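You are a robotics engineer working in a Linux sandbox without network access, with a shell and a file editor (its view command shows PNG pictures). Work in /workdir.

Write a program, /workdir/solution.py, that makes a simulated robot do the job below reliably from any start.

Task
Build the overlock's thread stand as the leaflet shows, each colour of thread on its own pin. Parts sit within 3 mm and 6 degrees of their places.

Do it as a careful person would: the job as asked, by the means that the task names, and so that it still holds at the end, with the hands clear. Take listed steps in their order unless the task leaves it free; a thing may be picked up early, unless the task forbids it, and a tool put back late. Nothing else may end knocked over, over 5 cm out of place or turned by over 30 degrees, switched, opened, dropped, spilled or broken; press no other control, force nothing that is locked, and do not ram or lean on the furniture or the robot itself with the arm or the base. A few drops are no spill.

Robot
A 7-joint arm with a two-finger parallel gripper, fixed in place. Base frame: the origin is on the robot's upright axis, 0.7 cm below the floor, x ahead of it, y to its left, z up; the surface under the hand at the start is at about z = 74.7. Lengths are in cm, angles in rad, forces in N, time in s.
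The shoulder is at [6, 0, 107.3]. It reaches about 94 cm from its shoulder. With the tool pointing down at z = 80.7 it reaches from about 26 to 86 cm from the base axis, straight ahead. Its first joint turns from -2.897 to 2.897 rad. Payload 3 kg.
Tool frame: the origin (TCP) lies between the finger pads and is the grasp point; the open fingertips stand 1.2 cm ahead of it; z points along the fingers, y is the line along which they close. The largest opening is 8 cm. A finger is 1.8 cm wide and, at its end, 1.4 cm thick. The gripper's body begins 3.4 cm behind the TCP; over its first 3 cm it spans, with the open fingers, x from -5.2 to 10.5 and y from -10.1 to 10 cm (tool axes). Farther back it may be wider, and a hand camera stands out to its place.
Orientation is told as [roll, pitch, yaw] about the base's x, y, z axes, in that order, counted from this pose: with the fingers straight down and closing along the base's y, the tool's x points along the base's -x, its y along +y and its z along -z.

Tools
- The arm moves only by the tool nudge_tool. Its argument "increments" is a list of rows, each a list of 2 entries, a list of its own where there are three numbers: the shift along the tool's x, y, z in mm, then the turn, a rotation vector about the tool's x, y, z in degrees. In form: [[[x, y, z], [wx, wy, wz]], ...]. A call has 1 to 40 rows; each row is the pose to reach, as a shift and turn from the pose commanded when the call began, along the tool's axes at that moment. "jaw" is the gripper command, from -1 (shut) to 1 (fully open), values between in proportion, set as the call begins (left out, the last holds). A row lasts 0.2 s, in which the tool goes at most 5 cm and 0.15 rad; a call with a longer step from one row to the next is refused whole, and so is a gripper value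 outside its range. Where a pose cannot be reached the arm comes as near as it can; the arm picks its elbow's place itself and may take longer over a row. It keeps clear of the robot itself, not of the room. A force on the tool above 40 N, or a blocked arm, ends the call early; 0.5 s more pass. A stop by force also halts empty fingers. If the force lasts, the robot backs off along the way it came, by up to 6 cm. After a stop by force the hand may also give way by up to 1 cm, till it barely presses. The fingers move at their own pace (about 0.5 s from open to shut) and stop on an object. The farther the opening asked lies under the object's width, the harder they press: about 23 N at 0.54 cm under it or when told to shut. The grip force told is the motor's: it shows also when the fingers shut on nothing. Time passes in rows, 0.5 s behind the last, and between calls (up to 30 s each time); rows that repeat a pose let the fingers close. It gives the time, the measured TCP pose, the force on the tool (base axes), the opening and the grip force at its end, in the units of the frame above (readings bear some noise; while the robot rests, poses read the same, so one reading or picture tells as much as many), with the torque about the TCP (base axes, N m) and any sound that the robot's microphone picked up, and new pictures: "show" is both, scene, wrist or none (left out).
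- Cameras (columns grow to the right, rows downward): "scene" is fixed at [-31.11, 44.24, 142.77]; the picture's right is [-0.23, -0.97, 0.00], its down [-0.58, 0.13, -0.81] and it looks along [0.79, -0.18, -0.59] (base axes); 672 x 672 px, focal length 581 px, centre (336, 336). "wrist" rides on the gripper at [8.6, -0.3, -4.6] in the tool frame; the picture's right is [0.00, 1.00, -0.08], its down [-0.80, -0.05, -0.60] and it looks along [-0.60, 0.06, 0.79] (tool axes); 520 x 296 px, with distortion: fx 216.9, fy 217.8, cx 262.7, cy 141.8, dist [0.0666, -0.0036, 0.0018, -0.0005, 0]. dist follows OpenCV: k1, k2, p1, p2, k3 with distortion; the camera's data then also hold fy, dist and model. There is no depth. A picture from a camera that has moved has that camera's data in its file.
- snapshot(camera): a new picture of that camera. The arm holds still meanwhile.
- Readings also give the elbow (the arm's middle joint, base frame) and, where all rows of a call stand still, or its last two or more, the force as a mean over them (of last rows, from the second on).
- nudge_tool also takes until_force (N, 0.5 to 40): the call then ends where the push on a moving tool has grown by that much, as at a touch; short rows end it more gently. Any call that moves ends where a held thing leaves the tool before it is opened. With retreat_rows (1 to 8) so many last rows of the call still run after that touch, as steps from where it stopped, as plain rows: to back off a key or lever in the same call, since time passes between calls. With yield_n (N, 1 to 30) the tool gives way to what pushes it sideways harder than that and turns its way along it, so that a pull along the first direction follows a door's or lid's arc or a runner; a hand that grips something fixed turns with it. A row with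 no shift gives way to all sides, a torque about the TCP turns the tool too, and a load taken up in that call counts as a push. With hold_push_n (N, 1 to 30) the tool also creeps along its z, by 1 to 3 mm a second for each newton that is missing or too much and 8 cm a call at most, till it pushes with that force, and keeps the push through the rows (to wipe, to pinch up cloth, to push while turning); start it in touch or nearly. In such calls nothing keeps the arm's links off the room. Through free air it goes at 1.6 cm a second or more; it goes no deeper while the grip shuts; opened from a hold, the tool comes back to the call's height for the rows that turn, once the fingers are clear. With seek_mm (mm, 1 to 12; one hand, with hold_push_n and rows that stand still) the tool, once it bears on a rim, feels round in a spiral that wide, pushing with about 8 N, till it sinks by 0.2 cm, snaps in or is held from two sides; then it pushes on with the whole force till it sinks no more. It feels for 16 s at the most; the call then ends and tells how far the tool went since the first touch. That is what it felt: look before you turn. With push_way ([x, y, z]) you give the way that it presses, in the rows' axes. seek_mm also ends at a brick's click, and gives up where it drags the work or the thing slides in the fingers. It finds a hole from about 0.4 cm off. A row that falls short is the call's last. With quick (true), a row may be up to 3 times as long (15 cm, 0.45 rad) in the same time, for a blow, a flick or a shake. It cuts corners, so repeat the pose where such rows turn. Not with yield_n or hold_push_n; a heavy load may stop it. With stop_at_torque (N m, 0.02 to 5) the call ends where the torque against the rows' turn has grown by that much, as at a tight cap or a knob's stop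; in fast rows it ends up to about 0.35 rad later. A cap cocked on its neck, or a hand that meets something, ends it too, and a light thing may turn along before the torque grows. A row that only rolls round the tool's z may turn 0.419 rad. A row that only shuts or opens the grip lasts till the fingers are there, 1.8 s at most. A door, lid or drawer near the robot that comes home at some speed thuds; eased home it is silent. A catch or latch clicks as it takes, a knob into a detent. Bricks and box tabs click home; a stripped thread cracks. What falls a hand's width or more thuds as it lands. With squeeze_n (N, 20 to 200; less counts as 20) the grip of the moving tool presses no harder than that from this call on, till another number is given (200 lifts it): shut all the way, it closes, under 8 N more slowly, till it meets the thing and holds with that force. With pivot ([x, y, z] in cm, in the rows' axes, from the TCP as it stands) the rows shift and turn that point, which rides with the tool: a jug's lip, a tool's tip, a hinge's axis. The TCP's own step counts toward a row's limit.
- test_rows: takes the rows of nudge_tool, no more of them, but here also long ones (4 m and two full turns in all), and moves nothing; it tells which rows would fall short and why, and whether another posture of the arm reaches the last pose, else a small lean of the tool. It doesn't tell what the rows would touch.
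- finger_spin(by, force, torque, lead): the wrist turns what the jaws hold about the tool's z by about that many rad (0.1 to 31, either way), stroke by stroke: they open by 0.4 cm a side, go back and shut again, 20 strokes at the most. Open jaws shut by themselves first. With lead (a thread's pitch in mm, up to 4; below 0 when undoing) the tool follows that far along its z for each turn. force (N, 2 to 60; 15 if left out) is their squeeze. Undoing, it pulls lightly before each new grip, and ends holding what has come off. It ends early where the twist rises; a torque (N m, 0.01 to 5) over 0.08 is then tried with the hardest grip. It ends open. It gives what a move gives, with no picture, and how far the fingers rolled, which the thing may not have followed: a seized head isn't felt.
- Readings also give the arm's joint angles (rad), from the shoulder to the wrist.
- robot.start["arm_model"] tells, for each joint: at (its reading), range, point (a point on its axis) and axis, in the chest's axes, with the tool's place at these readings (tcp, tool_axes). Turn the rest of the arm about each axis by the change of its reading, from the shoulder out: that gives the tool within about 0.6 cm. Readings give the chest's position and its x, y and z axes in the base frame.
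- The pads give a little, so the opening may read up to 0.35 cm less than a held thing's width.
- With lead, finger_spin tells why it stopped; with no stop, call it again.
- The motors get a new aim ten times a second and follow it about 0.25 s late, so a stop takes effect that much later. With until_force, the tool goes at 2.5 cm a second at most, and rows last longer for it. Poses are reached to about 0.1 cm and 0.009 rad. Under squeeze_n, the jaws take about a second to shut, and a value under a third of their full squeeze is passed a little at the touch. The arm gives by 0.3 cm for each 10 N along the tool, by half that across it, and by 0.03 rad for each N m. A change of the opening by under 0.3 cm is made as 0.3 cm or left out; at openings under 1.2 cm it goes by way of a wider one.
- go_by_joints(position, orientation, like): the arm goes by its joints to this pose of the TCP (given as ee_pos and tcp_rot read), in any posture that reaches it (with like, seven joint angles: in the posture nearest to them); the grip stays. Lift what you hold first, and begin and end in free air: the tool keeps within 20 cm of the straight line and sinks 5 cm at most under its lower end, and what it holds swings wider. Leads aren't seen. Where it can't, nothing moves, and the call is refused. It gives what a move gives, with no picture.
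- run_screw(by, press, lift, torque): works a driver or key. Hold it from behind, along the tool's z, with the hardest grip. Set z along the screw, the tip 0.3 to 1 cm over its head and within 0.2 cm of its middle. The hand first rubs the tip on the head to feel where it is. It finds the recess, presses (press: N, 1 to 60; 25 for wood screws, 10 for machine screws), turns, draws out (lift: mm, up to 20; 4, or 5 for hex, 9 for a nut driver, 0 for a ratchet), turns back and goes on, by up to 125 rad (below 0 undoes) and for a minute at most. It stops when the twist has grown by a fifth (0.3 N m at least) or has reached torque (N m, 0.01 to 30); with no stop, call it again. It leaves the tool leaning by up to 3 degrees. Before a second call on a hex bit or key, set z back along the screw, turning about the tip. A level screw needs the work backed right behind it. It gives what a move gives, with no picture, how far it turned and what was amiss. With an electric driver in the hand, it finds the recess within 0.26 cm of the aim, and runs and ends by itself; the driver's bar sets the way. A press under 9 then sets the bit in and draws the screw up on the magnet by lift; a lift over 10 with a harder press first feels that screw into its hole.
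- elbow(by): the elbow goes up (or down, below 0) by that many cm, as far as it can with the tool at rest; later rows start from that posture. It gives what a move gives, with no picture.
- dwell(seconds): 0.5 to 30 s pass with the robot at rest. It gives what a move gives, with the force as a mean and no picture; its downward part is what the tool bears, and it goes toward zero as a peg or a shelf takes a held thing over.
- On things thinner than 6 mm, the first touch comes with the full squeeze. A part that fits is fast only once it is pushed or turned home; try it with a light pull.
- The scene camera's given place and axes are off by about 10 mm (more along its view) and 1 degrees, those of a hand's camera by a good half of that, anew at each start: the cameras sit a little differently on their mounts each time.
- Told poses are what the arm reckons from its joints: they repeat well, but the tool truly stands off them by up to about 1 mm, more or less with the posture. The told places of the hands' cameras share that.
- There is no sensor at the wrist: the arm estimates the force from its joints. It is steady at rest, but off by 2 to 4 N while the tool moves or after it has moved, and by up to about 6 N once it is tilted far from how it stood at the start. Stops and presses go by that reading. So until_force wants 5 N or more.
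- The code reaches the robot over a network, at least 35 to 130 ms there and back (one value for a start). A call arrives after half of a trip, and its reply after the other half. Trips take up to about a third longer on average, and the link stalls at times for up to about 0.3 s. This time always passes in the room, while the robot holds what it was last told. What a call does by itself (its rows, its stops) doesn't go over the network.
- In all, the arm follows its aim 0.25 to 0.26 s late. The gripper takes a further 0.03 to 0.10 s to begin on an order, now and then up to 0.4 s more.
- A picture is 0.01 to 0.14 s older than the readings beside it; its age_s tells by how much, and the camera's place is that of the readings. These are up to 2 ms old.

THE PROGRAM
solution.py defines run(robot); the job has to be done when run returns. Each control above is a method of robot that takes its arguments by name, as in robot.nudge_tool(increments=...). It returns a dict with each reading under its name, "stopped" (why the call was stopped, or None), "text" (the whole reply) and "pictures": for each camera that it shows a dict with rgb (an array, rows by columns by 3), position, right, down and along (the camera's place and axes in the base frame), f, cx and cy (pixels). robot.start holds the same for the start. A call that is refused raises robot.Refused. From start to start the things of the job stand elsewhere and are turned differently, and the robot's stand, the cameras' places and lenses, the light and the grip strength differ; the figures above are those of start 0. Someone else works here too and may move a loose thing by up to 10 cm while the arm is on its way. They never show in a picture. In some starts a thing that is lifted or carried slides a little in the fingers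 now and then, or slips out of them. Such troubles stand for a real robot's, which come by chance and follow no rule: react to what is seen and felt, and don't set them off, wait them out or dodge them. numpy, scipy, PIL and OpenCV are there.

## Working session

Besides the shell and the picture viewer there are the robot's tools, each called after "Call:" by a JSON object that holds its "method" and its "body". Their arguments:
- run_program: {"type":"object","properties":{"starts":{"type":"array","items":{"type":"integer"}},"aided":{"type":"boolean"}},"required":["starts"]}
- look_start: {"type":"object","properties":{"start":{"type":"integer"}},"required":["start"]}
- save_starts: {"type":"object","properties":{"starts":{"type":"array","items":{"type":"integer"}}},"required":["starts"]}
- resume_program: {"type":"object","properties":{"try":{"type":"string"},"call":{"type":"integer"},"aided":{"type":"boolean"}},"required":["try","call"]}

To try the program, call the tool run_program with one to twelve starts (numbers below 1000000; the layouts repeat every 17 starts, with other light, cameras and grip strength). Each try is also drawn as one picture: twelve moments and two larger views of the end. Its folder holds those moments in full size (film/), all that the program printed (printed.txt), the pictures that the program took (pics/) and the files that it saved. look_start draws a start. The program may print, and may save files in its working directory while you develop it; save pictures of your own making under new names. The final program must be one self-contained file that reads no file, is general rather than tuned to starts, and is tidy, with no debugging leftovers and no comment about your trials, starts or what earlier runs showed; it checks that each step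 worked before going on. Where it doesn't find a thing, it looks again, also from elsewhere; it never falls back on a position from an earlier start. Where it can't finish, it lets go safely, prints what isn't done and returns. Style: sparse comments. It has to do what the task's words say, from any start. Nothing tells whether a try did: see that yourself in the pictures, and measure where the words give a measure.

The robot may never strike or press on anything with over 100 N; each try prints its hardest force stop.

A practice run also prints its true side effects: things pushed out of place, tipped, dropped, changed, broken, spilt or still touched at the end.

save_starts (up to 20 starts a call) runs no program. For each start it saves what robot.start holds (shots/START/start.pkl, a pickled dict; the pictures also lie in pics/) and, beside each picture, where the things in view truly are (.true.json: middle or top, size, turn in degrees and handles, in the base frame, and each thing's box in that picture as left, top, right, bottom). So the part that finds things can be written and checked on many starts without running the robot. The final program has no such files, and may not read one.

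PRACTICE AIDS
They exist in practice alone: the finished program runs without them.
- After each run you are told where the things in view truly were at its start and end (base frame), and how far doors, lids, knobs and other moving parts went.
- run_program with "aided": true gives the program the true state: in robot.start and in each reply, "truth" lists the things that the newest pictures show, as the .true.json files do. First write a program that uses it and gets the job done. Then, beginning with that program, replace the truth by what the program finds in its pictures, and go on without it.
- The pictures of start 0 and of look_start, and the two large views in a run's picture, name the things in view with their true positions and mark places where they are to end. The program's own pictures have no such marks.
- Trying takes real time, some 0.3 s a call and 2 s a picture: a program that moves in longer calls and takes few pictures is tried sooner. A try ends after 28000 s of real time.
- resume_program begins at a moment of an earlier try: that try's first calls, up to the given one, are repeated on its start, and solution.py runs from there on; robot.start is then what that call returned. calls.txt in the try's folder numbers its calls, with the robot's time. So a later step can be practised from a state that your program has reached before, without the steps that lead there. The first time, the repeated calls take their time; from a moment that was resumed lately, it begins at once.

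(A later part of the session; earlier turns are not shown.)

```bash
cd /workdir; cat src/i_job.py
```

```text
# ---------------------------------------------------------------- the job

TABLE_GUESS = 74.5
MOST_MOVES, MOST_BUMPS = 45, 3
GAP = 0.6
LEAN = 0.33
FEELERS = [np.zeros(3), *circle(0.07, 0, count=3), *-circle(0.15, 0, count=3), *circle(0.27, 0, count=6)]
STEPS = {DISH: "dishes", ADAPTER: "adapters", CONE: "cones", MAST: "mast", GUIDE: "guide arm"}


def seats_on(base):
    def pins(height, slide):
        return [Seat(base, upright((*pin, height)), PIN_TOP - height, slide) for pin in PINS]

    return {DISH: pins(PLATE_TOP, 4), ADAPTER: pins(PLATE_TOP + DISH_FLOOR, 4), CONE: pins(PLATE_TOP + DISH_FLOOR, 2),
            MAST: [Seat(base, upright((*SOCKET, PLATE_TOP)), SOCKET_TOP - PLATE_TOP, square=0.7)],
            GUIDE: [Seat(base, upright((*SOCKET, PLATE_TOP + MAST_SHOULDER)), MAST_TOP - MAST_SHOULDER, square=-0.45)]}


class Builder:
    def __init__(self, robot):
        self.arm, self.bench = Arm(robot), None
        self.held = self.hold = self.first_hold = self.width = self.loaded = None
        self.seats, self.mounted, self.lost = {}, {}, []
        scene = robot.start["pictures"]["scene"]
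        eye, along = np.array(scene["position"]), np.array(scene["along"])
        self.centre = eye + along * (TABLE_GUESS - eye[2]) / along[2]

    # -- getting about

    def room(self, *without):
        if self.bench is None:
            return Room(self.arm, TABLE_GUESS + 30, [])
        things = [part for part in self.bench.parts if part not in (*without, self.held)]
        things += map(self.bench.dropped, self.lost)
        return Room(self.arm, self.bench.table, [part.cloud() for part in things])

    def bearing(self, point):
        return np.arctan2(*(point - self.arm.chain.shoulder)[1::-1])

    def above(self, stop, rise):
        pose = shifted(stop.pose, UP * rise)
        return Stop(0, pose, self.arm.chain.solve([stop.q], pose[None])[0][0])

    def travel(self, stop):
        arm, room = self.arm, self.room()
        if distance(arm.aim, stop.pose) > 2.5 or np.abs(arm.q - stop.q).max() > 0.3:
            boxes = room.boxes(arm.opening)
            if self.held:
                load = carry(inverse(self.hold), self.held.shape.cloud * self.held.scale)
                boxes.append((load.min(0), load.max(0), 0.3))
            up, across = room.route(Stop(0, arm.aim, arm.q), stop, boxes)
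            if distance(arm.aim, up.pose) > 0.3:
                arm.line(up.pose, 3.0)
            arm.swing(across.q)
        if distance(arm.aim, stop.pose) > 0.01 or angle_between(arm.aim, stop.pose) > 0.002:
            arm.line(stop.pose)

    def look_at(self, point, heading, tilt, height):
        """A picture of a point from a height over it, with the hand about so as the room allows."""
        poses = np.array([tool_pose(point, heading + turn, tilt + lean)
                          for turn in np.radians(range(0, 360, 30)) for lean in (0, -0.3, 0.3)])
        sight = poses[:, :3, :3] @ self.arm.sight
        poses = shifted(poses, sight * height / np.minimum(sight[:, 2:], -0.3) - poses[:, :3, :3] @ self.arm.camera)
        wish = 4 * angle_between(poses[0], poses) ** 2
        for rise in (0, 6, 12):
            q, cost = self.room().rate(shifted(poses, UP * rise), 12, 3)
            i = (cost + wish).argmin()
            if np.isinf(cost[i]):
                continue
            try:
                self.travel(Stop(0, shifted(poses[i], UP * rise), q[i]))
            except Trouble:
                if self.arm.stopped:
                    raise
            return [self.look()]
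        return []

    def look(self):
        view = self.arm.look()
        if self.held:
            self.check_hold(view)
            view.load = self.held.at(self.held.pose)
        return view

    # -- finding the things

    def sweep(self, aside=0.0):
        arm, views = self.arm, []
        for radius, heading, tilt, bearings in ((50, np.pi, 0.4, (-52, -26, 0, 26, 52)),
                                                (92, np.pi, -0.2, (40, 13, -13, -40)),
                                                (72, -1.0, 0.5, (-28, 0, 28))):
            for bearing in self.bearing(self.centre) + aside + np.radians(bearings):
                point = carry(upright([*arm.chain.shoulder[:2], TABLE_GUESS], bearing), (radius, 0, 0))
                views += self.look_at(point, bearing + heading, tilt, 40 + 10 * tilt)
        return views

    def explore(self):
        arm = self.arm
        arm.rise(max(TABLE_GUESS + 36 - arm.aim[2, 3], 0), 3.0)
        views, missing = [], "everything"
        for aside in (0, 0.25, -0.25):
            views += self.sweep(aside)
            try:
                bench = Bench(views, self.centre)
            except Trouble:
                continue
            missing = ", ".join(map(str, bench.take_stock(views, self.bearing(self.centre) - np.pi / 2)))
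            if not missing:
                break
        else:
            raise Trouble(f"not found: {missing}")
        self.bench, self.base = bench, bench.all(BASE)[0]
        for turn in (-1.6, 2.6):
            views += self.look_at(self.base.middle(), self.bearing(self.base.middle()) + turn, 0.0, 18)
        bench.calibrate([part for part in bench.parts if part.shape is not LEAFLET], views, 2)
        self.threads = self.read(views)

    def read(self, views):
        eye = self.arm.chain.shoulder
        for turn in (0, 0.4, -0.4, 0):
            leaflets = [leaflet for leaflet in self.bench.all(LEAFLET) if leaflet.local(eye)[1] < 0]
            for leaflet in sorted(leaflets, key=lambda leaflet: distance(leaflet.pose, self.base.pose)):
                point = leaflet.world(carry(PAGE, PAGE_CONES.mean((0, 1))))
                views += self.look_at(point, yaw_of(leaflet.pose) - np.pi / 2 + turn, -0.2, 18)
                threads = read_leaflet(leaflet, views)
                if threads:
                    return threads
            views += self.sweep(turn / 3) if turn else []
            self.bench.find_leaflets(self.bench.survey(views), self.bearing(self.centre) - np.pi / 2)
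        raise Trouble("the leaflet can't be read")

    def refit(self, part, view, spread):
        """How well a view bears out a part within about `spread` of where it was, and its pose there."""
        before = part.pose
        turn = spread / 2 if part.shape is MAST and part.stands() else spread / np.ptp(part.shape.cloud, axis=0).max()
        credit = self.bench.credit(part, [view], freedom=(spread, spread, 0, 0, 0, turn, 0), slide=3 + int(8 * spread))
        trace("seen", part, round(credit, 2), (part.pose - before)[:2, 3], check=part)  # DEV
        pose, part.pose = part.pose, before
        return credit, pose

    def seen(self, part, view, spread):
        credit, pose = self.refit(part, view, spread)
        if credit > SURE:
            self.relocate(part, pose)
        return credit > SURE

    def gone(self, part, view):
        """Whether a part should show plainly in a view and doesn't."""
        sighting = Sighting(part, view, self.bench.parts)
        return (sighting.share > 0.7 or len(sighting.edges) > 50) and self.refit(part, view, 0.3)[0] < 0.7 * SURE

    def confirm(self, part, view, spread=0.2):
        """Whether a part is where it should be; if the view doesn't show that, others are taken."""
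        point = part.middle()
        more = (self.look_at(point, self.bearing(point) + turn, 0.3, 25) for turn in (np.pi, -1.8))
        return any(self.seen(part, view, spread) for views in itertools.chain([[view]], more) for view in views)

    def relocate(self, part, pose):
        for rider in self.mounted if part is self.base else ():
            rider.pose = pose @ inverse(part.pose) @ rider.pose
        part.pose = pose

    def loose(self):
        return [part for part in self.bench.parts if part.shape.grips and part not in self.mounted]

    def miss(self, part):
        print(f"The {part} is not where it should be.")
        self.bench.parts.remove(part)
        self.mounted.pop(part, None)
        self.lost.append(part)

    def look_round(self, point, turns, height):
        return [view for turn in turns for view in self.look_at(point, self.bearing(point) + turn, 0.25, height)]

    def review(self, views, sure):
        """Notes which of the loose parts close by have gone."""
        for part in self.loose():
            near = [view for view in best_views(part, views, 3) if np.linalg.norm(part.middle() - view.eye) < 35]
            if near and part not in (self.held, sure) and all(self.gone(part, view) for view in near):
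                self.miss(part)

    def search(self, part):
        """Finds a lost part: close to where it was last known first, then all over the table."""
        bench, views, around = self.bench, [], part.middle()
        around[2] = bench.table
        riders = self.mounted if part is self.base else ()
        for turns, aside in (((np.pi, -2.0, -0.8), 0), ((0.5, 2.2), 0), ((), 0), ((), 0.25)):
            views += self.look_round(around, turns, 30 + part.shape.height / 3) if turns else self.sweep(aside)
            pose = bench.find_again(part, bench.survey(views, around, 30) if turns else bench.survey(views), riders)
            for _ in range(3):
                if pose is None or pose[2, 2] > 0.9999:
                    break
                part.pose = pose
                close = self.look_round(part.middle(), (-0.5, -1.8, np.pi, 1.8), 22)
                views += close
                pose = bench.find_again(part, bench.survey(close or views, part.middle(), 15), riders)
                if pose is not None and np.linalg.norm(part.at(pose).middle() - part.middle()) < 5:
                    break
            if pose is not None:
                bench.parts.append(part)
                self.lost.remove(part)
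                self.relocate(part, pose)
                return self.review(views, part)
        raise DeadEnd(f"the {part} is nowhere to be seen")

    # -- handling

    def pick(self, grasp):
        """Takes a part; tells False if that has to be planned anew as things lie elsewhere."""
        arm, part = self.arm, grasp.part
        planned = part.pose
        self.travel(self.above(grasp.stop, HOVER))
        arm.jaws(grasp.opening)
        view = self.look()
        if not self.confirm(part, view, 0.6):
            self.miss(part)
        self.review([view], part)
        if self.lost or distance(part.pose, planned) > 0.6 or angle_between(part.pose, planned) > 0.1:
            return False
        self.travel(self.above(grasp.stop._replace(pose=part.pose @ inverse(planned) @ grasp.stop.pose), HOVER))
        hover = arm.aim
        width = grasp.grip.width * part.scale
        if arm.feel(HOVER, 0.5, 12) < 0.3:
            arm.jaws(0)
        trace("grip", part, round(arm.opening - width, 2), round(grasp.cost, 1), "tilt", round(np.degrees(np.arcsin(arm.pose[2, 0]))))  # DEV
        if not -0.7 < arm.opening - width < 0.4:
            arm.jaws(grasp.opening)
            arm.line(hover)
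            raise Trouble(f"the grip on the {part} failed")
        hold = inverse(part.pose) @ arm.pose
        off_centre = carry(inverse(hold), np.array(grasp.grip.point) * part.scale)[1]
        self.held, self.width, self.loaded = part, width, part.shape is GUIDE or not part.stands()
        self.hold = self.first_hold = hold @ rigid((0, off_centre, 0))
        self.mounted.pop(part, None)
        arm.line(hover, 1.0)
        return True

    def check_hold(self, view):
        """Measures how the held part sits in the fingers: it may have slid down, or turned under a load."""
        part, tool = self.held, view.tool
        if self.arm.opening < self.width / 2:
            raise Trouble("the grip was lost")
        others, last = [self.base, *self.mounted], tool @ inverse(self.hold)
        count = max(len(Sighting(part.at(last), view, others).edges), 12)

        def guess(pose, doubt, freedom=(0.05, 0.04, 0.05, 0.003, 0.004, 0.003, 0), slide=0):
            trial = part.at(pose)
            fit(trial, [view], others, freedom, tool, slide)
            values = Sighting(trial, view, others, 1.5).agreement()
            return values.sum() / max(len(values), count) - doubt, trial.pose

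        guesses = [guess(tool @ inverse(self.first_hold), 0)]
        guesses += [guess(shifted(last, -UP * drop), (2.5 + 0.3 * abs(drop)) / count) for drop in np.arange(-0.9, 3.4, 0.15)]
        for turn in np.arange(-0.6, 0.61, 0.1) if self.loaded else ():
            turned = tool @ rigid(turn=(0, turn, 0)) @ inverse(self.hold)
            guesses.append(guess(turned, 0.18 + 2 / count, (0.3, 0.04, 0.3, 0.005, 0.06, 0.005, 0), 14))
        best = np.argmax([credit for credit, _ in guesses])
        part.pose = guesses[best][1]
        trace("hold", part, round(guesses[0][0], 2), round(guesses[best][0], 2), count, "SLID" * bool(best), best, check=part)  # DEV
        self.hold = inverse(part.pose) @ tool
        if best:
            self.first_hold = self.hold

    def aligned(self, seat, rise=0.0):
        """The tool's pose that has the held part on its seat, or that far over it."""
        poses = seat.pose @ self.held.shape.spins @ self.hold
        return shifted(poses[angle_between(self.arm.aim, poses).argmin()], UP * rise)

    def approach(self, seat):
        """Brings the held part over its seat with both freshly measured; tells how far it is to slide."""
        arm, part = self.arm, self.held
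        for attempt in range(5):
            turns = angle_between(arm.aim, seat.pose @ part.shape.spins @ self.hold)
            stop = self.room().landing(part, self.hold, self.width, seat, 0.3 * (turns > 0.13))
            if np.isinf(stop.cost):
                raise Trouble(f"there is no room to set the {part} down")
            short = round(stop.pose[2, 3] - (seat.pose @ self.hold)[2, 3], 2) if seat.slide else 0
            self.travel(self.above(stop, seat.depth - short + 4))
            view = self.look()
            if seat.carrier and not attempt and not self.confirm(seat.carrier, view):
                self.miss(seat.carrier)
                self.search(seat.carrier)
            aligned = self.aligned(seat, seat.depth + 4)
            if distance(aligned, arm.aim) < 0.3 and angle_between(aligned, arm.aim) < 0.05:
                return short
        raise Trouble(f"the {part} won't come into line")

    def hover(self, seat, aside):
        """Holds the part just over its seat's mouth."""
        for _ in range(4):
            self.arm.line(shifted(self.aligned(seat, seat.depth + GAP), aside), 0.8)
            self.look()
            if distance(shifted(self.aligned(seat, seat.depth + GAP), aside), self.arm.aim) < 0.08:
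                break

    def lean_in(self, seat):
        """Starts a square joint: a corner goes in first, is drawn against the walls and is set upright."""
        arm, room = self.arm, self.room()
        mouth = shifted(arm.aim, -UP * GAP)
        ways = circle(1, 0, count=8)[1::2] @ seat.pose[:3, :3].T
        poses = np.array([seat.tipped(mouth, way, LEAN) for way in ways])
        q, reached = arm.chain.solve([arm.q] * len(ways), poses, 12)
        reached &= room.slack(poses, room.boxes(arm.opening)[:-4]).min(1) > 0
        if not reached.any():
            return arm.feel(GAP, 0.2, 8)
        way = ways[np.where(reached, arm.chain.strain(q) + ways @ seat.pose[:3, 1], np.inf).argmin()]
        # The mast's top gives way by its play, so the guide arm has to be drawn farther.
        first, last = (-0.3, 0.3) if seat.square > 0 else (0.3, -0.75)
        arm.path([shifted(seat.tipped(mouth, way, share * LEAN), UP * GAP + share * first * way)
                  for share in np.linspace(0.1, 1, 10)])
        sunk = 0.5 - arm.feel(GAP + 0.5, 0.08, 7)
        trace("lean", way, round(sunk, 2), arm.force, bool(arm.stopped))  # DEV
        stages = np.vstack([np.linspace((LEAN, first), (LEAN, last), 9), np.linspace((LEAN, last), (0, last), 15)])
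        arm.path([shifted(seat.tipped(mouth, way, angle), draw * way - UP * sunk) for angle, draw in stages])

    def enter(self, seat, feeler):
        """Starts the held part on its seat; tells whether it went in."""
        arm = self.arm
        self.hover(seat, feeler)
        mouth, self.loaded = arm.aim[2, 3] - GAP, True
        if seat.square:
            self.lean_in(seat)
        stir = 0.12 if feeler.any() and not seat.square else 0
        stuck = arm.feel(arm.aim[2, 3] - mouth + 1.0, 0.06 if stir else 0.2, 12, stir)
        trace("enter", self.held, round(stuck, 2), arm.force, feeler)  # DEV
        if stuck < 0.3 and seat.square:
            arm.line(self.aligned(seat, self.height(seat)), 0.1)
        return stuck < 0.3

    def height(self, seat):
        return self.arm.aim[2, 3] - self.aligned(seat)[2, 3]

    def sink(self, seat, short):
        """Takes the held part down till it is `short` of its seat; tells whether it got there."""
        arm, leeway = self.arm, 0.3 + 0.05 * self.held.shape.height
        if self.height(seat) - short > 0.5:
            arm.feel(self.height(seat) - short - 0.3, 0.5, 14)
        arm.feel(np.clip(self.height(seat) - short, 0, 1) + (0.05 if short else leeway + 0.25), 0.12, 7)
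        view = self.look()
        goal = self.aligned(seat, short)
        trace("down", self.held, round(short, 2), (arm.pose - goal)[:3, 3], round(angle_between(arm.pose, goal), 3), arm.force)  # DEV
        there = abs(arm.pose[2, 3] - goal[2, 3]) < leeway and angle_between(arm.pose, goal) < 0.12
        return there and not (seat.carrier and self.gone(seat.carrier, view))

    def put(self, seat):
        arm = self.arm
        short = self.approach(seat)
        for feeler in FEELERS if seat.carrier else FEELERS[:3]:
            entered = not seat.carrier or self.enter(seat, feeler)
            if entered and self.sink(seat, short):
                arm.rise(arm.pose[2, 3] - arm.aim[2, 3] - 0.05, 0.2)
                return self.let_go(seat.pose, max(seat.depth - short + 3, 7))
            arm.rise(max(seat.depth + GAP - self.height(seat), 0.3), 0.5)
            if entered:
                short = self.approach(seat)
        if seat.carrier:
            raise Trouble(f"the {self.held} won't go onto its place")
        self.lay_down()

    def lay_down(self):
        """Lowers the held part till it bears on something, and lets go."""
        self.arm.feel(self.arm.aim[2, 3] - self.bench.table, 0.6, 8)
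        self.let_go(self.arm.pose @ inverse(self.hold), 7)

    def let_go(self, pose, rise):
        self.held.pose, self.held = pose, None
        self.arm.jaws(self.width + 1.2)
        self.arm.rise(rise)

    def move(self, grasp):
        """Takes a part to its seat; tells whether it is seen there afterwards."""
        part = grasp.part
        try:
            if not self.pick(grasp):
                return False
            self.put(grasp.seat)
        except Trouble as trouble:
            trace(">> TROUBLE", trouble)  # DEV
            if self.still_held():
                raise
            if np.linalg.norm((part.pose - grasp.seat.pose)[:2, 3]) > 1:
                self.miss(part)
                return False
            part.pose = grasp.seat.pose
        if part.shape is GUIDE and grasp.seat.carrier:
            part.pose = part.pose @ SAG
        if self.confirm(part, self.look()):
            return True
        self.miss(part)
        return False

    def still_held(self):
        if self.held:
            self.arm.jaws(0)
            if self.arm.opening < self.width / 2:
                print(f"The {self.held} has slipped out.")
                self.let_go(self.arm.pose @ inverse(self.hold), 0)
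        return self.held is not None

    # -- making room

    def parking(self, part, seat=None, without=()):
        """How to move a part to a clear spot from which it can go on to its seat, or at least be stood up."""
        room = self.room(part, *without)
        if np.isinf(room.grasp(part).cost):
            return None
        for clearing in room.clearings(part, self.bench.spots):
            parked, grasp = part.at(clearing.pose), room.grasp(part, clearing)
            onward = seat if parked.stands() else next(room.clearings(parked, self.bench.spots))
            if np.isfinite(grasp.cost) and np.isfinite(room.grasp(parked, onward).cost):
                return grasp
        return None

    def uncovered(self):
        """The parts that have nothing mounted over them."""
        covered = [part for part, later in itertools.combinations(self.mounted, 2)
                   if np.linalg.norm((part.pose - later.pose)[:2, 3]) < 2]
        return [part for part in self.bench.parts if part.shape.grips and part not in covered]

    def park(self, part, seat=None):
        grasp = self.parking(part, seat)
        return grasp and self.move(grasp)

    def blockers(self, part, seat):
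        """The fewest parts that have to go before a part can be parked; loose and low ones come first."""
        reach = KDTree(part.cloud()[:, :2])
        near = [other for other in self.uncovered() if other is not part and reach.query(other.cloud()[:, :2])[0].min() < 10]
        near.sort(key=lambda other: (other in self.mounted, other.shape.height))
        grasp = self.parking(part, seat, near)
        for other in near[::-1]:
            if not grasp or np.isfinite(self.room(part, *set(near) - {other}).grasp(part, grasp.seat).cost):
                near.remove(other)
        return near

    def make_room(self, seats):
        """Brings one of the parts to where it is easy to take, moves aside what is in its way, or pushes it free."""
        for grasp in filter(None, itertools.starmap(self.parking, seats.items())):
            return self.move(grasp)
        for part, seat in seats.items():
            blockers = self.blockers(part, seat)
            if not self.mounted.keys() & blockers:
                for grasp in filter(None, map(self.parking, blockers)):
                    return self.move(grasp)
            elif self.parking(blockers[0]):
                # What comes off the stand is put back next, so the part has to be got out now.
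                return all(map(self.park, blockers)) and self.park(part, seat)
        for part in seats:
            for shift in self.bench.openings(part):
                stop = self.room(part).stroke(part, shift)
                if np.isfinite(stop.cost):
                    return self.shove(part, stop, shift)
        raise DeadEnd(f"the {part} can't be reached")

    def shove(self, part, stop, shift):
        arm = self.arm
        trace(">> SHOVE", part, shift, round(stop.cost, 1), stop.pose[:3, 2], check=part)  # DEV
        self.travel(self.above(stop, HOVER))
        arm.jaws(0)
        if arm.feel(HOVER, 0.5, 8) < 0.3:
            arm.feel(np.linalg.norm(shift), 0.3, 8, way=unit(shift))
            arm.line(shifted(arm.aim, -0.5 * unit(shift)))
        arm.rise(stop.pose[2, 3] + HOVER - arm.aim[2, 3])
        self.miss(part)

    def set_down(self):
        """Puts whatever is still held on a clear spot of the table."""
        if self.still_held():
            part, room = self.held, self.room()
            for seat in room.clearings(part, self.bench.spots):
                if np.isfinite(room.landing(part, self.hold, self.width, seat).cost):
                    return self.put(seat)
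            raise Trouble(f"there is no room for the {part}")

    def withdraw(self):
        """Leaves the hand empty and high over the table."""
        arm = self.arm
        try:
            self.set_down()
        except Trouble:
            if self.still_held():
                self.lay_down()
        arm.rise(np.clip(TABLE_GUESS + 40 - arm.aim[2, 3], 0, 25))

    # -- building

    def install(self, seats):
        """Puts the easiest of some parts on its seat, or prepares for that."""
        best = None
        for part in sorted(seats, key=lambda part: np.linalg.norm(part.middle() - self.arm.chain.shoulder)):
            if best is None or best.cost > 3.5:
                grasp = self.room(part).grasp(part, seats[part])
                best = grasp if best is None or grasp.cost < best.cost else best
        if np.isinf(best.cost):
            self.make_room(seats)
        elif self.move(best):
            self.mounted[best.part] = best.seat

    def hemmed_in(self, seats):
        """Those of some parts that would be harder to take once the others are on their seats."""
        hemmed = {}
        for part, seat in seats.items():
            room = self.room(*seats)
            cost = room.grasp(part).cost
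            room.clouds += [np.float32(other.at(seats[other].pose).cloud()) for other in seats if other is not part]
            if room.grasp(part).cost > cost + 1:
                hemmed[part] = seat
        return hemmed

    def free_seats(self, shape):
        return [seat for seat in self.seats[shape] if seat not in self.mounted.values()]

    def undone(self):
        return [shape for shape in STEPS if not self.seats or self.free_seats(shape)]

    def next_seats(self):
        """The parts of which one is to go on next, each with its seat."""
        shape = self.undone()[0]
        parts = [part for part in self.loose() if part.shape is shape]
        if shape is not CONE:
            return dict.fromkeys(parts, self.free_seats(shape)[0])
        seats = {cone: self.seats[CONE][self.threads.index(cone.colour)] for cone in parts}
        return self.hemmed_in(seats) or seats

    def build(self):
        self.explore()
        print("The leaflet shows:", ", ".join(self.threads))
        self.seats = seats_on(self.base)
        for _ in range(MOST_MOVES):
            if self.arm.bumps > MOST_BUMPS:
                raise DeadEnd("the arm keeps meeting something")
            try:
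                self.set_down()
                while self.lost:
                    self.search(self.lost[0])
                if not self.undone():
                    return self.inspect()
                self.install(self.next_seats())
            except Trouble as trouble:
                print(f"Trying again, as {trouble}.")
        raise DeadEnd("it took too many tries")

    def inspect(self):
        """A last look at the parts that can still be seen."""
        point = self.base.middle()
        views = self.look_at(point, self.bearing(point) + np.pi, 0.3, 36) or [self.look()]
        for part in list(self.mounted):
            if part.shape in (CONE, GUIDE) and not self.confirm(part, views[0]):
                del self.mounted[part]
        if self.undone():
            raise DeadEnd("not everything has stayed in its place")


def run(robot):
    builder = Builder(robot)
    try:
        builder.build()
        print("The thread stand is built.")
    except (Trouble, DeadEnd) as trouble:
        print(f"Stopped, as {trouble}. Not done: {', '.join(map(STEPS.get, builder.undone()))}.")
    try:
        builder.withdraw()
    except Trouble as trouble:
        print(f"The hand may not be clear, as {trouble}.")
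```

```bash
cd /workdir; cat src/g_arm.py src/h_plan.py
```

```text
# ---------------------------------------------------------------- moving

HAND_DOWN = np.diag([-1.0, 1, -1, 1])
BUMP = 18


class Arm:
    """The robot's controls in terms of poses, with its latest readings."""

    def __init__(self, robot):
        self.robot, self.chain, self.mount = robot, Chain(robot.start), np.eye(4)
        self.note(robot.start)
        self.aim, self.bumps = self.pose, 0
        picture = robot.start["pictures"]["wrist"]
        self.camera = carry(inverse(self.pose), picture["position"])
        self.sight = np.array(picture["along"]) @ self.pose[:3, :3]

    def note(self, reply):
        self.pose = rigid(reply["ee_pos"], Rotation.from_euler("xyz", reply["tcp_rot"]).as_rotvec()) @ HAND_DOWN
        self.q, self.opening = np.array(reply["joint angles"]), reply["gripper_width"]
        self.force, self.stopped = np.array(reply["wrist_force"]), reply.get("stopped")
        return reply

    def call(self, control, **arguments):
        try:
            return self.note(control(**arguments))
        except self.robot.Refused as refusal:
            raise Trouble(f"a move was refused ({refusal})") from refusal

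    def follow(self, poses, **options):
        steps = inverse(self.aim) @ np.array(poses)
        rows = np.stack([10 * steps[:, :3, 3], Rotation.from_matrix(steps[:, :3, :3]).as_rotvec(degrees=True)], 1)
        return self.call(self.robot.nudge_tool, increments=rows.tolist(), **options)

    def arrive(self, goal):
        if self.stopped or distance(self.pose, goal) > 1.0 or angle_between(self.pose, goal) > 0.15:
            self.aim = self.pose
            self.bumps += bool(self.stopped) and "left the tool" not in self.stopped
            raise Trouble("the arm was held up")
        self.aim = goal

    def steps(self, goal, pace):
        count = min(40, int(max(distance(self.aim, goal) / pace, angle_between(self.aim, goal) / 0.08)) + 1)
        return [blend(self.aim, goal, (i + 1) / count) for i in range(count)]

    def line(self, goal, pace=1.5):
        """Goes straight to the goal, by at most `pace` a row; on a way down it is ready to stop at a touch."""
        self.path(self.steps(goal, pace), **({"until_force": BUMP} if goal[2, 3] < self.aim[2, 3] - 1 else {}))

    def rise(self, height, pace=1.5):
        self.line(shifted(self.aim, UP * height), pace)

    def path(self, poses, **options):
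        self.follow(poses, **options)
        self.arrive(poses[-1])

    def feel(self, length, pace, force, stir=0.0, way=-UP):
        """Goes one way, in small circles if it stirs, till it touches; tells how far short it stayed."""
        goal, opening = shifted(self.aim, way * length), self.opening
        poses = np.array(self.steps(goal, pace))
        poses[:-1, :3, 3] += np.resize(circle(stir, 0, count=6), (len(poses) - 1, 3))
        self.follow(poses, until_force=force)
        shorts = (poses - self.pose)[:, :3, 3] @ way
        reached = abs(shorts).argmin()
        self.aim = shifted(poses[reached], -way * shorts[reached]) if self.stopped else goal
        if self.opening < opening / 2 - 0.1:
            raise Trouble("the grip was lost")
        return shorts[-1]

    def swing(self, q):
        count = int(np.abs((q - self.q) * [1, 1, 1, 1, 0.6, 0.6, 0.3]).max() / 0.9) + 1
        postures = np.linspace(self.q, q, count + 1)[1:]
        for posture, pose in zip(postures, self.chain.forward(postures)[0]):
            angles = Rotation.from_matrix((pose @ HAND_DOWN)[:3, :3]).as_euler("xyz")
            try:
                self.call(self.robot.go_by_joints, position=pose[:3, 3].tolist(), orientation=angles.tolist(),
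                          like=posture.tolist())
            except Trouble:
                self.creep(posture)
            self.arrive(pose)

    def creep(self, q):
        """Goes the joints' way to a posture by rows, ready to stop at a touch."""
        for poses in np.split(self.chain.forward(np.linspace(self.q, q, 81)[1:])[0], 2):
            self.path(poses, until_force=BUMP)

    def jaws(self, width):
        self.follow([self.aim], jaw=float(np.clip(width / 4 - 1, -1, 1)))

    def look(self):
        picture = self.follow([self.aim], show="wrist")["pictures"]["wrist"]
        return View(picture, self.mount, self.pose, self.opening)

# ---------------------------------------------------------------- planning

# Boxes round the hand in the tool's axes: the low corner, the high corner and the margin to keep.
HAND = [((-2.6, -10.3, -10), (2.6, 10.3, -3.4), 0.4), ((-5.3, -2.4, -8.5), (-2.5, 2.4, -3.4), 0.5),
        ((2.5, -2, -10), (9, 2, -6), 0.6), ((-4.5, -9.5, -16), (4.5, 10, -10), 0.8),
        ((-5.3, -5.3, -27), (5.3, 5.3, -12), 0.8)]
FOREARM = ((-7, -12, -7), (7, 12, 40), 1.0)
TILTS = np.radians([0, 12, -12, 22, -20, 33, -33, 45, -45, 56, -52, 68, -68, 75, 86, -86, 105, -116])
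HOVER = 8.0

Stop = collections.namedtuple("Stop", "cost pose q")
Grasp = collections.namedtuple("Grasp", "cost part seat grip opening stop")


class Seat:
    """A place on a carrier, or on the table if there is none.

    A part enters it from `depth` above and may be left to slide the last stretch. `square` is half
    the width of a square joint, counted below zero where the part brings the hole."""

    def __init__(self, carrier, place, depth=0.0, slide=0.0, square=0.0):
        scale = carrier.scale if carrier else 1
        self.carrier, self.place = carrier, shifted(place, place[:3, 3] * (scale - 1))
        self.depth, self.slide, self.square = depth * scale, slide, square * scale

    @property
    def pose(self):
        return self.carrier.pose @ self.place if self.carrier else self.place

    def tipped(self, pose, way, angle):
        """A pose that is tipped over the corner of the joint's mouth that lies this way."""
        corner = self.pose[:3, 3] + UP * self.depth + way * abs(self.square) * np.sqrt(2)
        return rigid(corner, np.cross(UP, way) * angle) @ shifted(pose, -corner)


def behind(part, way):
    """Poses of the shut fingers just behind a part, for a push one way."""
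    middle, side = part.middle(), np.cross(UP, way)
    cloud = part.cloud() - middle
    for share, level in itertools.product((0, -0.5, 0.5, -0.85, 0.85), (0.25, 0.45, 0.7)):
        aside = share * (cloud @ side).max()
        lane = cloud[abs(cloud @ side - aside) < 1.6]
        height = lane[:, 2].min() + level * min(np.ptp(lane[:, 2]), 5) + 1.4
        point = middle + aside * side + ((lane @ way).min() - 1.8) * way + height * UP
        for quarter, tilt in itertools.product(range(4), TILTS[:9]):
            yield tool_pose(point, np.arctan2(way[1], way[0]) + quarter * np.pi / 2, tilt), 10 * abs(share) + 5 * level


class Room:
    """Tells how much room the arm has among some things on the table."""

    def __init__(self, arm, table, clouds):
        self.chain, self.table = arm.chain, table
        self.camera = (arm.camera + (-1.3, -1.7, -3), arm.camera + (2.3, 1.7, 1.1), 0.6)
        self.clouds = [np.float32(cloud) for cloud in clouds]

    def boxes(self, opening):
        half = opening / 2
        boxes = HAND + [self.camera]
        for thick, z0, z1, margin in ((1.5, -1.0, 1.2, 0.15), (2.9, -3.4, -1.0, 0.3)):
            boxes += [((-0.9, y, z0), (0.9, y + thick, z1), margin) for y in (half, -half - thick)]
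        return boxes

    def forearms(self, q):
        _, points, axes = self.chain.forward(q)
        frames = np.tile(np.eye(4), (len(q), 1, 1))
        frames[:, :3] = np.stack([np.cross(axes[:, 4], axes[:, 5]), axes[:, 5], -axes[:, 4], points[:, 5]], -1)
        return frames

    def slack(self, frames, boxes):
        """For each frame, how far its boxes stay from the table and from each thing, beyond their margins."""
        corners = [np.array(list(itertools.product(*zip(low, high)))) for low, high, _ in boxes]
        corners = np.einsum("nij,bcj->nbci", frames[:, :3, :3], corners) + frames[:, None, None, :3, 3]
        slack = np.full((len(frames), 1 + len(self.clouds)), 8.0)
        slack[:, 0] = (corners[..., 2].min(2) - [margin for *_, margin in boxes]).min(1) - self.table
        least, most = corners.min((0, 1, 2)) - 8, corners.max((0, 1, 2)) + 8
        back = np.float32(inverse(frames))
        for k, cloud in enumerate(self.clouds, 1):
            points = cloud[((cloud > least) & (cloud < most)).all(1)]
            local = back[:, :3, :3] @ points.T + back[:, :3, 3:]
            for low, high, margin in boxes if len(points) else ():
                outside = np.maximum(np.float32(low)[:, None] - local, local - np.float32(high)[:, None])
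                slack[:, k] = np.minimum(slack[:, k], outside.max(1).min(1) - margin)
        return slack

    def rate(self, poses, opening, rise):
        """A posture and a cost for each pose that the tool is to reach from `rise` above it."""
        q, cost = np.zeros((len(poses), 7)), np.full(len(poses), np.inf)
        slack = self.slack(poses, self.boxes(opening))
        free = slack.min(1) >= 0
        if free.any():
            q[free], strain = self.chain.postures(poses[free])
            above, reached = self.chain.solve(q[free], shifted(poses[free], UP * rise))
            slack = np.minimum(slack[free], self.slack(self.forearms(q[free]), [FOREARM]))
            total = (strain + self.chain.strain(above)) / 2 + 1.5 * np.exp(-slack[:, 1:] / 1.2).sum(1)
            total += 3 * (1 + poses[free, 2, 2]) + 30 * poses[free, 2, 1] ** 2
            cost[free] = np.where(reached & (slack.min(1) >= 0), total, np.inf)
        return q, cost

    def route(self, start, goal, boxes):
        """The lowest roomy way between two stops: straight up, across by the joints and straight down.

        Gives the two stops at the top."""
        best, least = None, np.inf
        for height in np.arange(12, 62, 4):
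            tops = [self.lifted(stop, self.table + height, boxes) for stop in (start, goal)]
            if None in tops:
                continue
            count = int(np.abs((tops[1].q - tops[0].q) * [4, 4, 3, 3, 1, 1, 1]).max() / 0.2) + 2
            q = np.linspace(tops[0].q, tops[1].q, count)
            slack = min(self.slack(self.chain.forward(q)[0], boxes).min(), self.slack(self.forearms(q), [FOREARM]).min())
            cost = height / 10 + 20 * np.exp(-slack / 1.2)
            if slack > 1 and cost < least:
                best, least = tops, cost
            if least < height / 10 + 0.4:
                break
        if best is None:
            raise Trouble("there is no clear way")
        return best

    def lifted(self, stop, height, boxes):
        """The stop at a height over another, drawn toward the robot if that is out of reach."""
        inward = unit((self.chain.shoulder - stop.pose[:3, 3]) * [1, 1, 0])
        for pull in (0, 2, 4, 7, 11):
            shift = UP * max(height - stop.pose[2, 3], 0) + inward * pull
            leg = np.array([shifted(stop.pose, shift * share) for share in np.linspace(0, 1, 9)])
            q, reached = self.chain.solve([stop.q], leg[-1:], 12)
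            if reached[0]:
                slack = self.slack(leg, boxes).min(1) if pull else np.zeros(1)
                return Stop(0, leg[-1], q[0]) if slack.min() > min(slack[0], 0.5) - 0.2 else None
        return None

    def landing(self, part, hold, width, seat, bias=0.0):
        """The easiest stop to let go of a part on a seat, held with the tool at `hold` in its axes."""
        opening = min(width + 1.2, 8.0)
        poses = seat.pose @ part.shape.spins @ hold
        short = np.zeros(len(poses))
        while seat.slide:
            slack = self.slack(shifted(poses, short[:, None] * UP), self.boxes(opening)).min(1)
            tight = (slack < 0) & (short < seat.slide)
            if not tight.any():
                break
            short[tight] = np.minimum(short + 0.1 - slack, seat.slide)[tight]
        poses = shifted(poses, short[:, None] * UP)
        q, cost = self.rate(poses, opening, seat.depth + 4)
        cost += 0.3 * short + bias
        return Stop(cost.min(), poses[cost.argmin()], q[cost.argmin()])

    def grasp(self, part, seat=None):
        """The easiest way to take a part, such that it can be set on the seat."""
        best = Grasp(np.inf, part, seat, None, None, None)
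        itself = copy.copy(self)
        itself.table, itself.clouds = -np.inf, [np.float32(part.shape.cloud * part.scale)]
        for grip, tilt in itertools.product(part.shape.grips, TILTS):
            # Fitting takes a firm grip, and a camera that doesn't hang too low to see the stand.
            if seat and seat.carrier and not (grip.firm and tilt > -0.4):
                continue
            width, cost = grip.width * part.scale, grip.cost + 1.5 * abs(tilt)
            if not part.stands():
                cost += 0.1 * ((part.world(grip.point) - part.middle())[:2] ** 2).sum()
            hold = tool_pose(np.array(grip.point) * part.scale, grip.heading, tilt)
            if cost > best.cost or itself.slack(hold[None], HAND + [self.camera]).min() < 0:
                continue
            poses = part.pose @ part.shape.spins @ hold
            lack = 0.08 - self.slack(poses, self.boxes(width)[-4:])
            poses = shifted(poses, UP * np.clip(lack, 0, [0.9] + [0.45] * len(self.clouds)).max(1, keepdims=True))
            for spare in (2.4, 1.0):
                opening = min(width + spare, 8.0)
                q, costs = self.rate(poses, opening, HOVER)
                i = costs.argmin()
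                total = cost + costs[i] + (2.4 - spare)
                if seat and total < best.cost:
                    hold = inverse(part.pose @ part.shape.spins[i]) @ poses[i]
                    total += self.landing(part, hold, width, seat).cost
                if total < best.cost:
                    best = Grasp(total, part, seat, grip, opening, Stop(0, poses[i], q[i]))
                if np.isfinite(costs[i]):
                    break
        return best

    def stroke(self, part, shift):
        """The easiest stop from which the shut fingers can push a part by a shift."""
        poses, cost = map(np.array, zip(*behind(part, unit(shift))))
        crowded = copy.copy(self)
        crowded.clouds = self.clouds + [np.float32(part.cloud())]
        q, first = crowded.rate(poses, 0, HOVER)
        cost += first
        for share in np.linspace(1, 0, 8, endpoint=False):
            left = np.isfinite(cost)
            if left.any():
                cost[left] += self.rate(shifted(poses[left], share * shift), 0, HOVER)[1] / 8
        return Stop(cost.min(), poses[cost.argmin()], q[cost.argmin()])

    def clearings(self, part, spots):
        """Roomy seats for a part on the table, within easy reach; upright ones come first."""
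        things, table = KDTree(np.vstack(self.clouds)[:, :2]), KDTree(spots[:, :2])
        spots = spots[abs(np.linalg.norm((spots - self.chain.shoulder)[:, :2], axis=1) - 56) < 12]
        worth = np.minimum(things.query(spots[:, :2])[0], 16) - 0.06 * np.linalg.norm(spots - part.middle(), axis=1)
        chosen = []
        for _ in range(4):
            chosen.append(spots[worth.argmax()])
            worth[np.linalg.norm(spots - chosen[-1], axis=1) < 9] = -np.inf
        for rest, spot in itertools.product(part.shape.rests, chosen):
            bearing = np.arctan2(*(spot - self.chain.shoulder)[1::-1])
            for turn in (0,) if part.shape.turns > 1 and rest[2, 2] > 0.9 else (-np.pi / 2, np.pi, np.pi / 2):
                pose = part.resting(rest, spot, bearing + turn)
                ground = part.at(pose).cloud()[:, :2]
                if things.query(ground)[0].min() > 2.5 and table.query(ground)[0].max() < 5:
                    yield Seat(None, pose, slide=1.5 * (part.at(pose).middle()[2] < self.table + 3))
```

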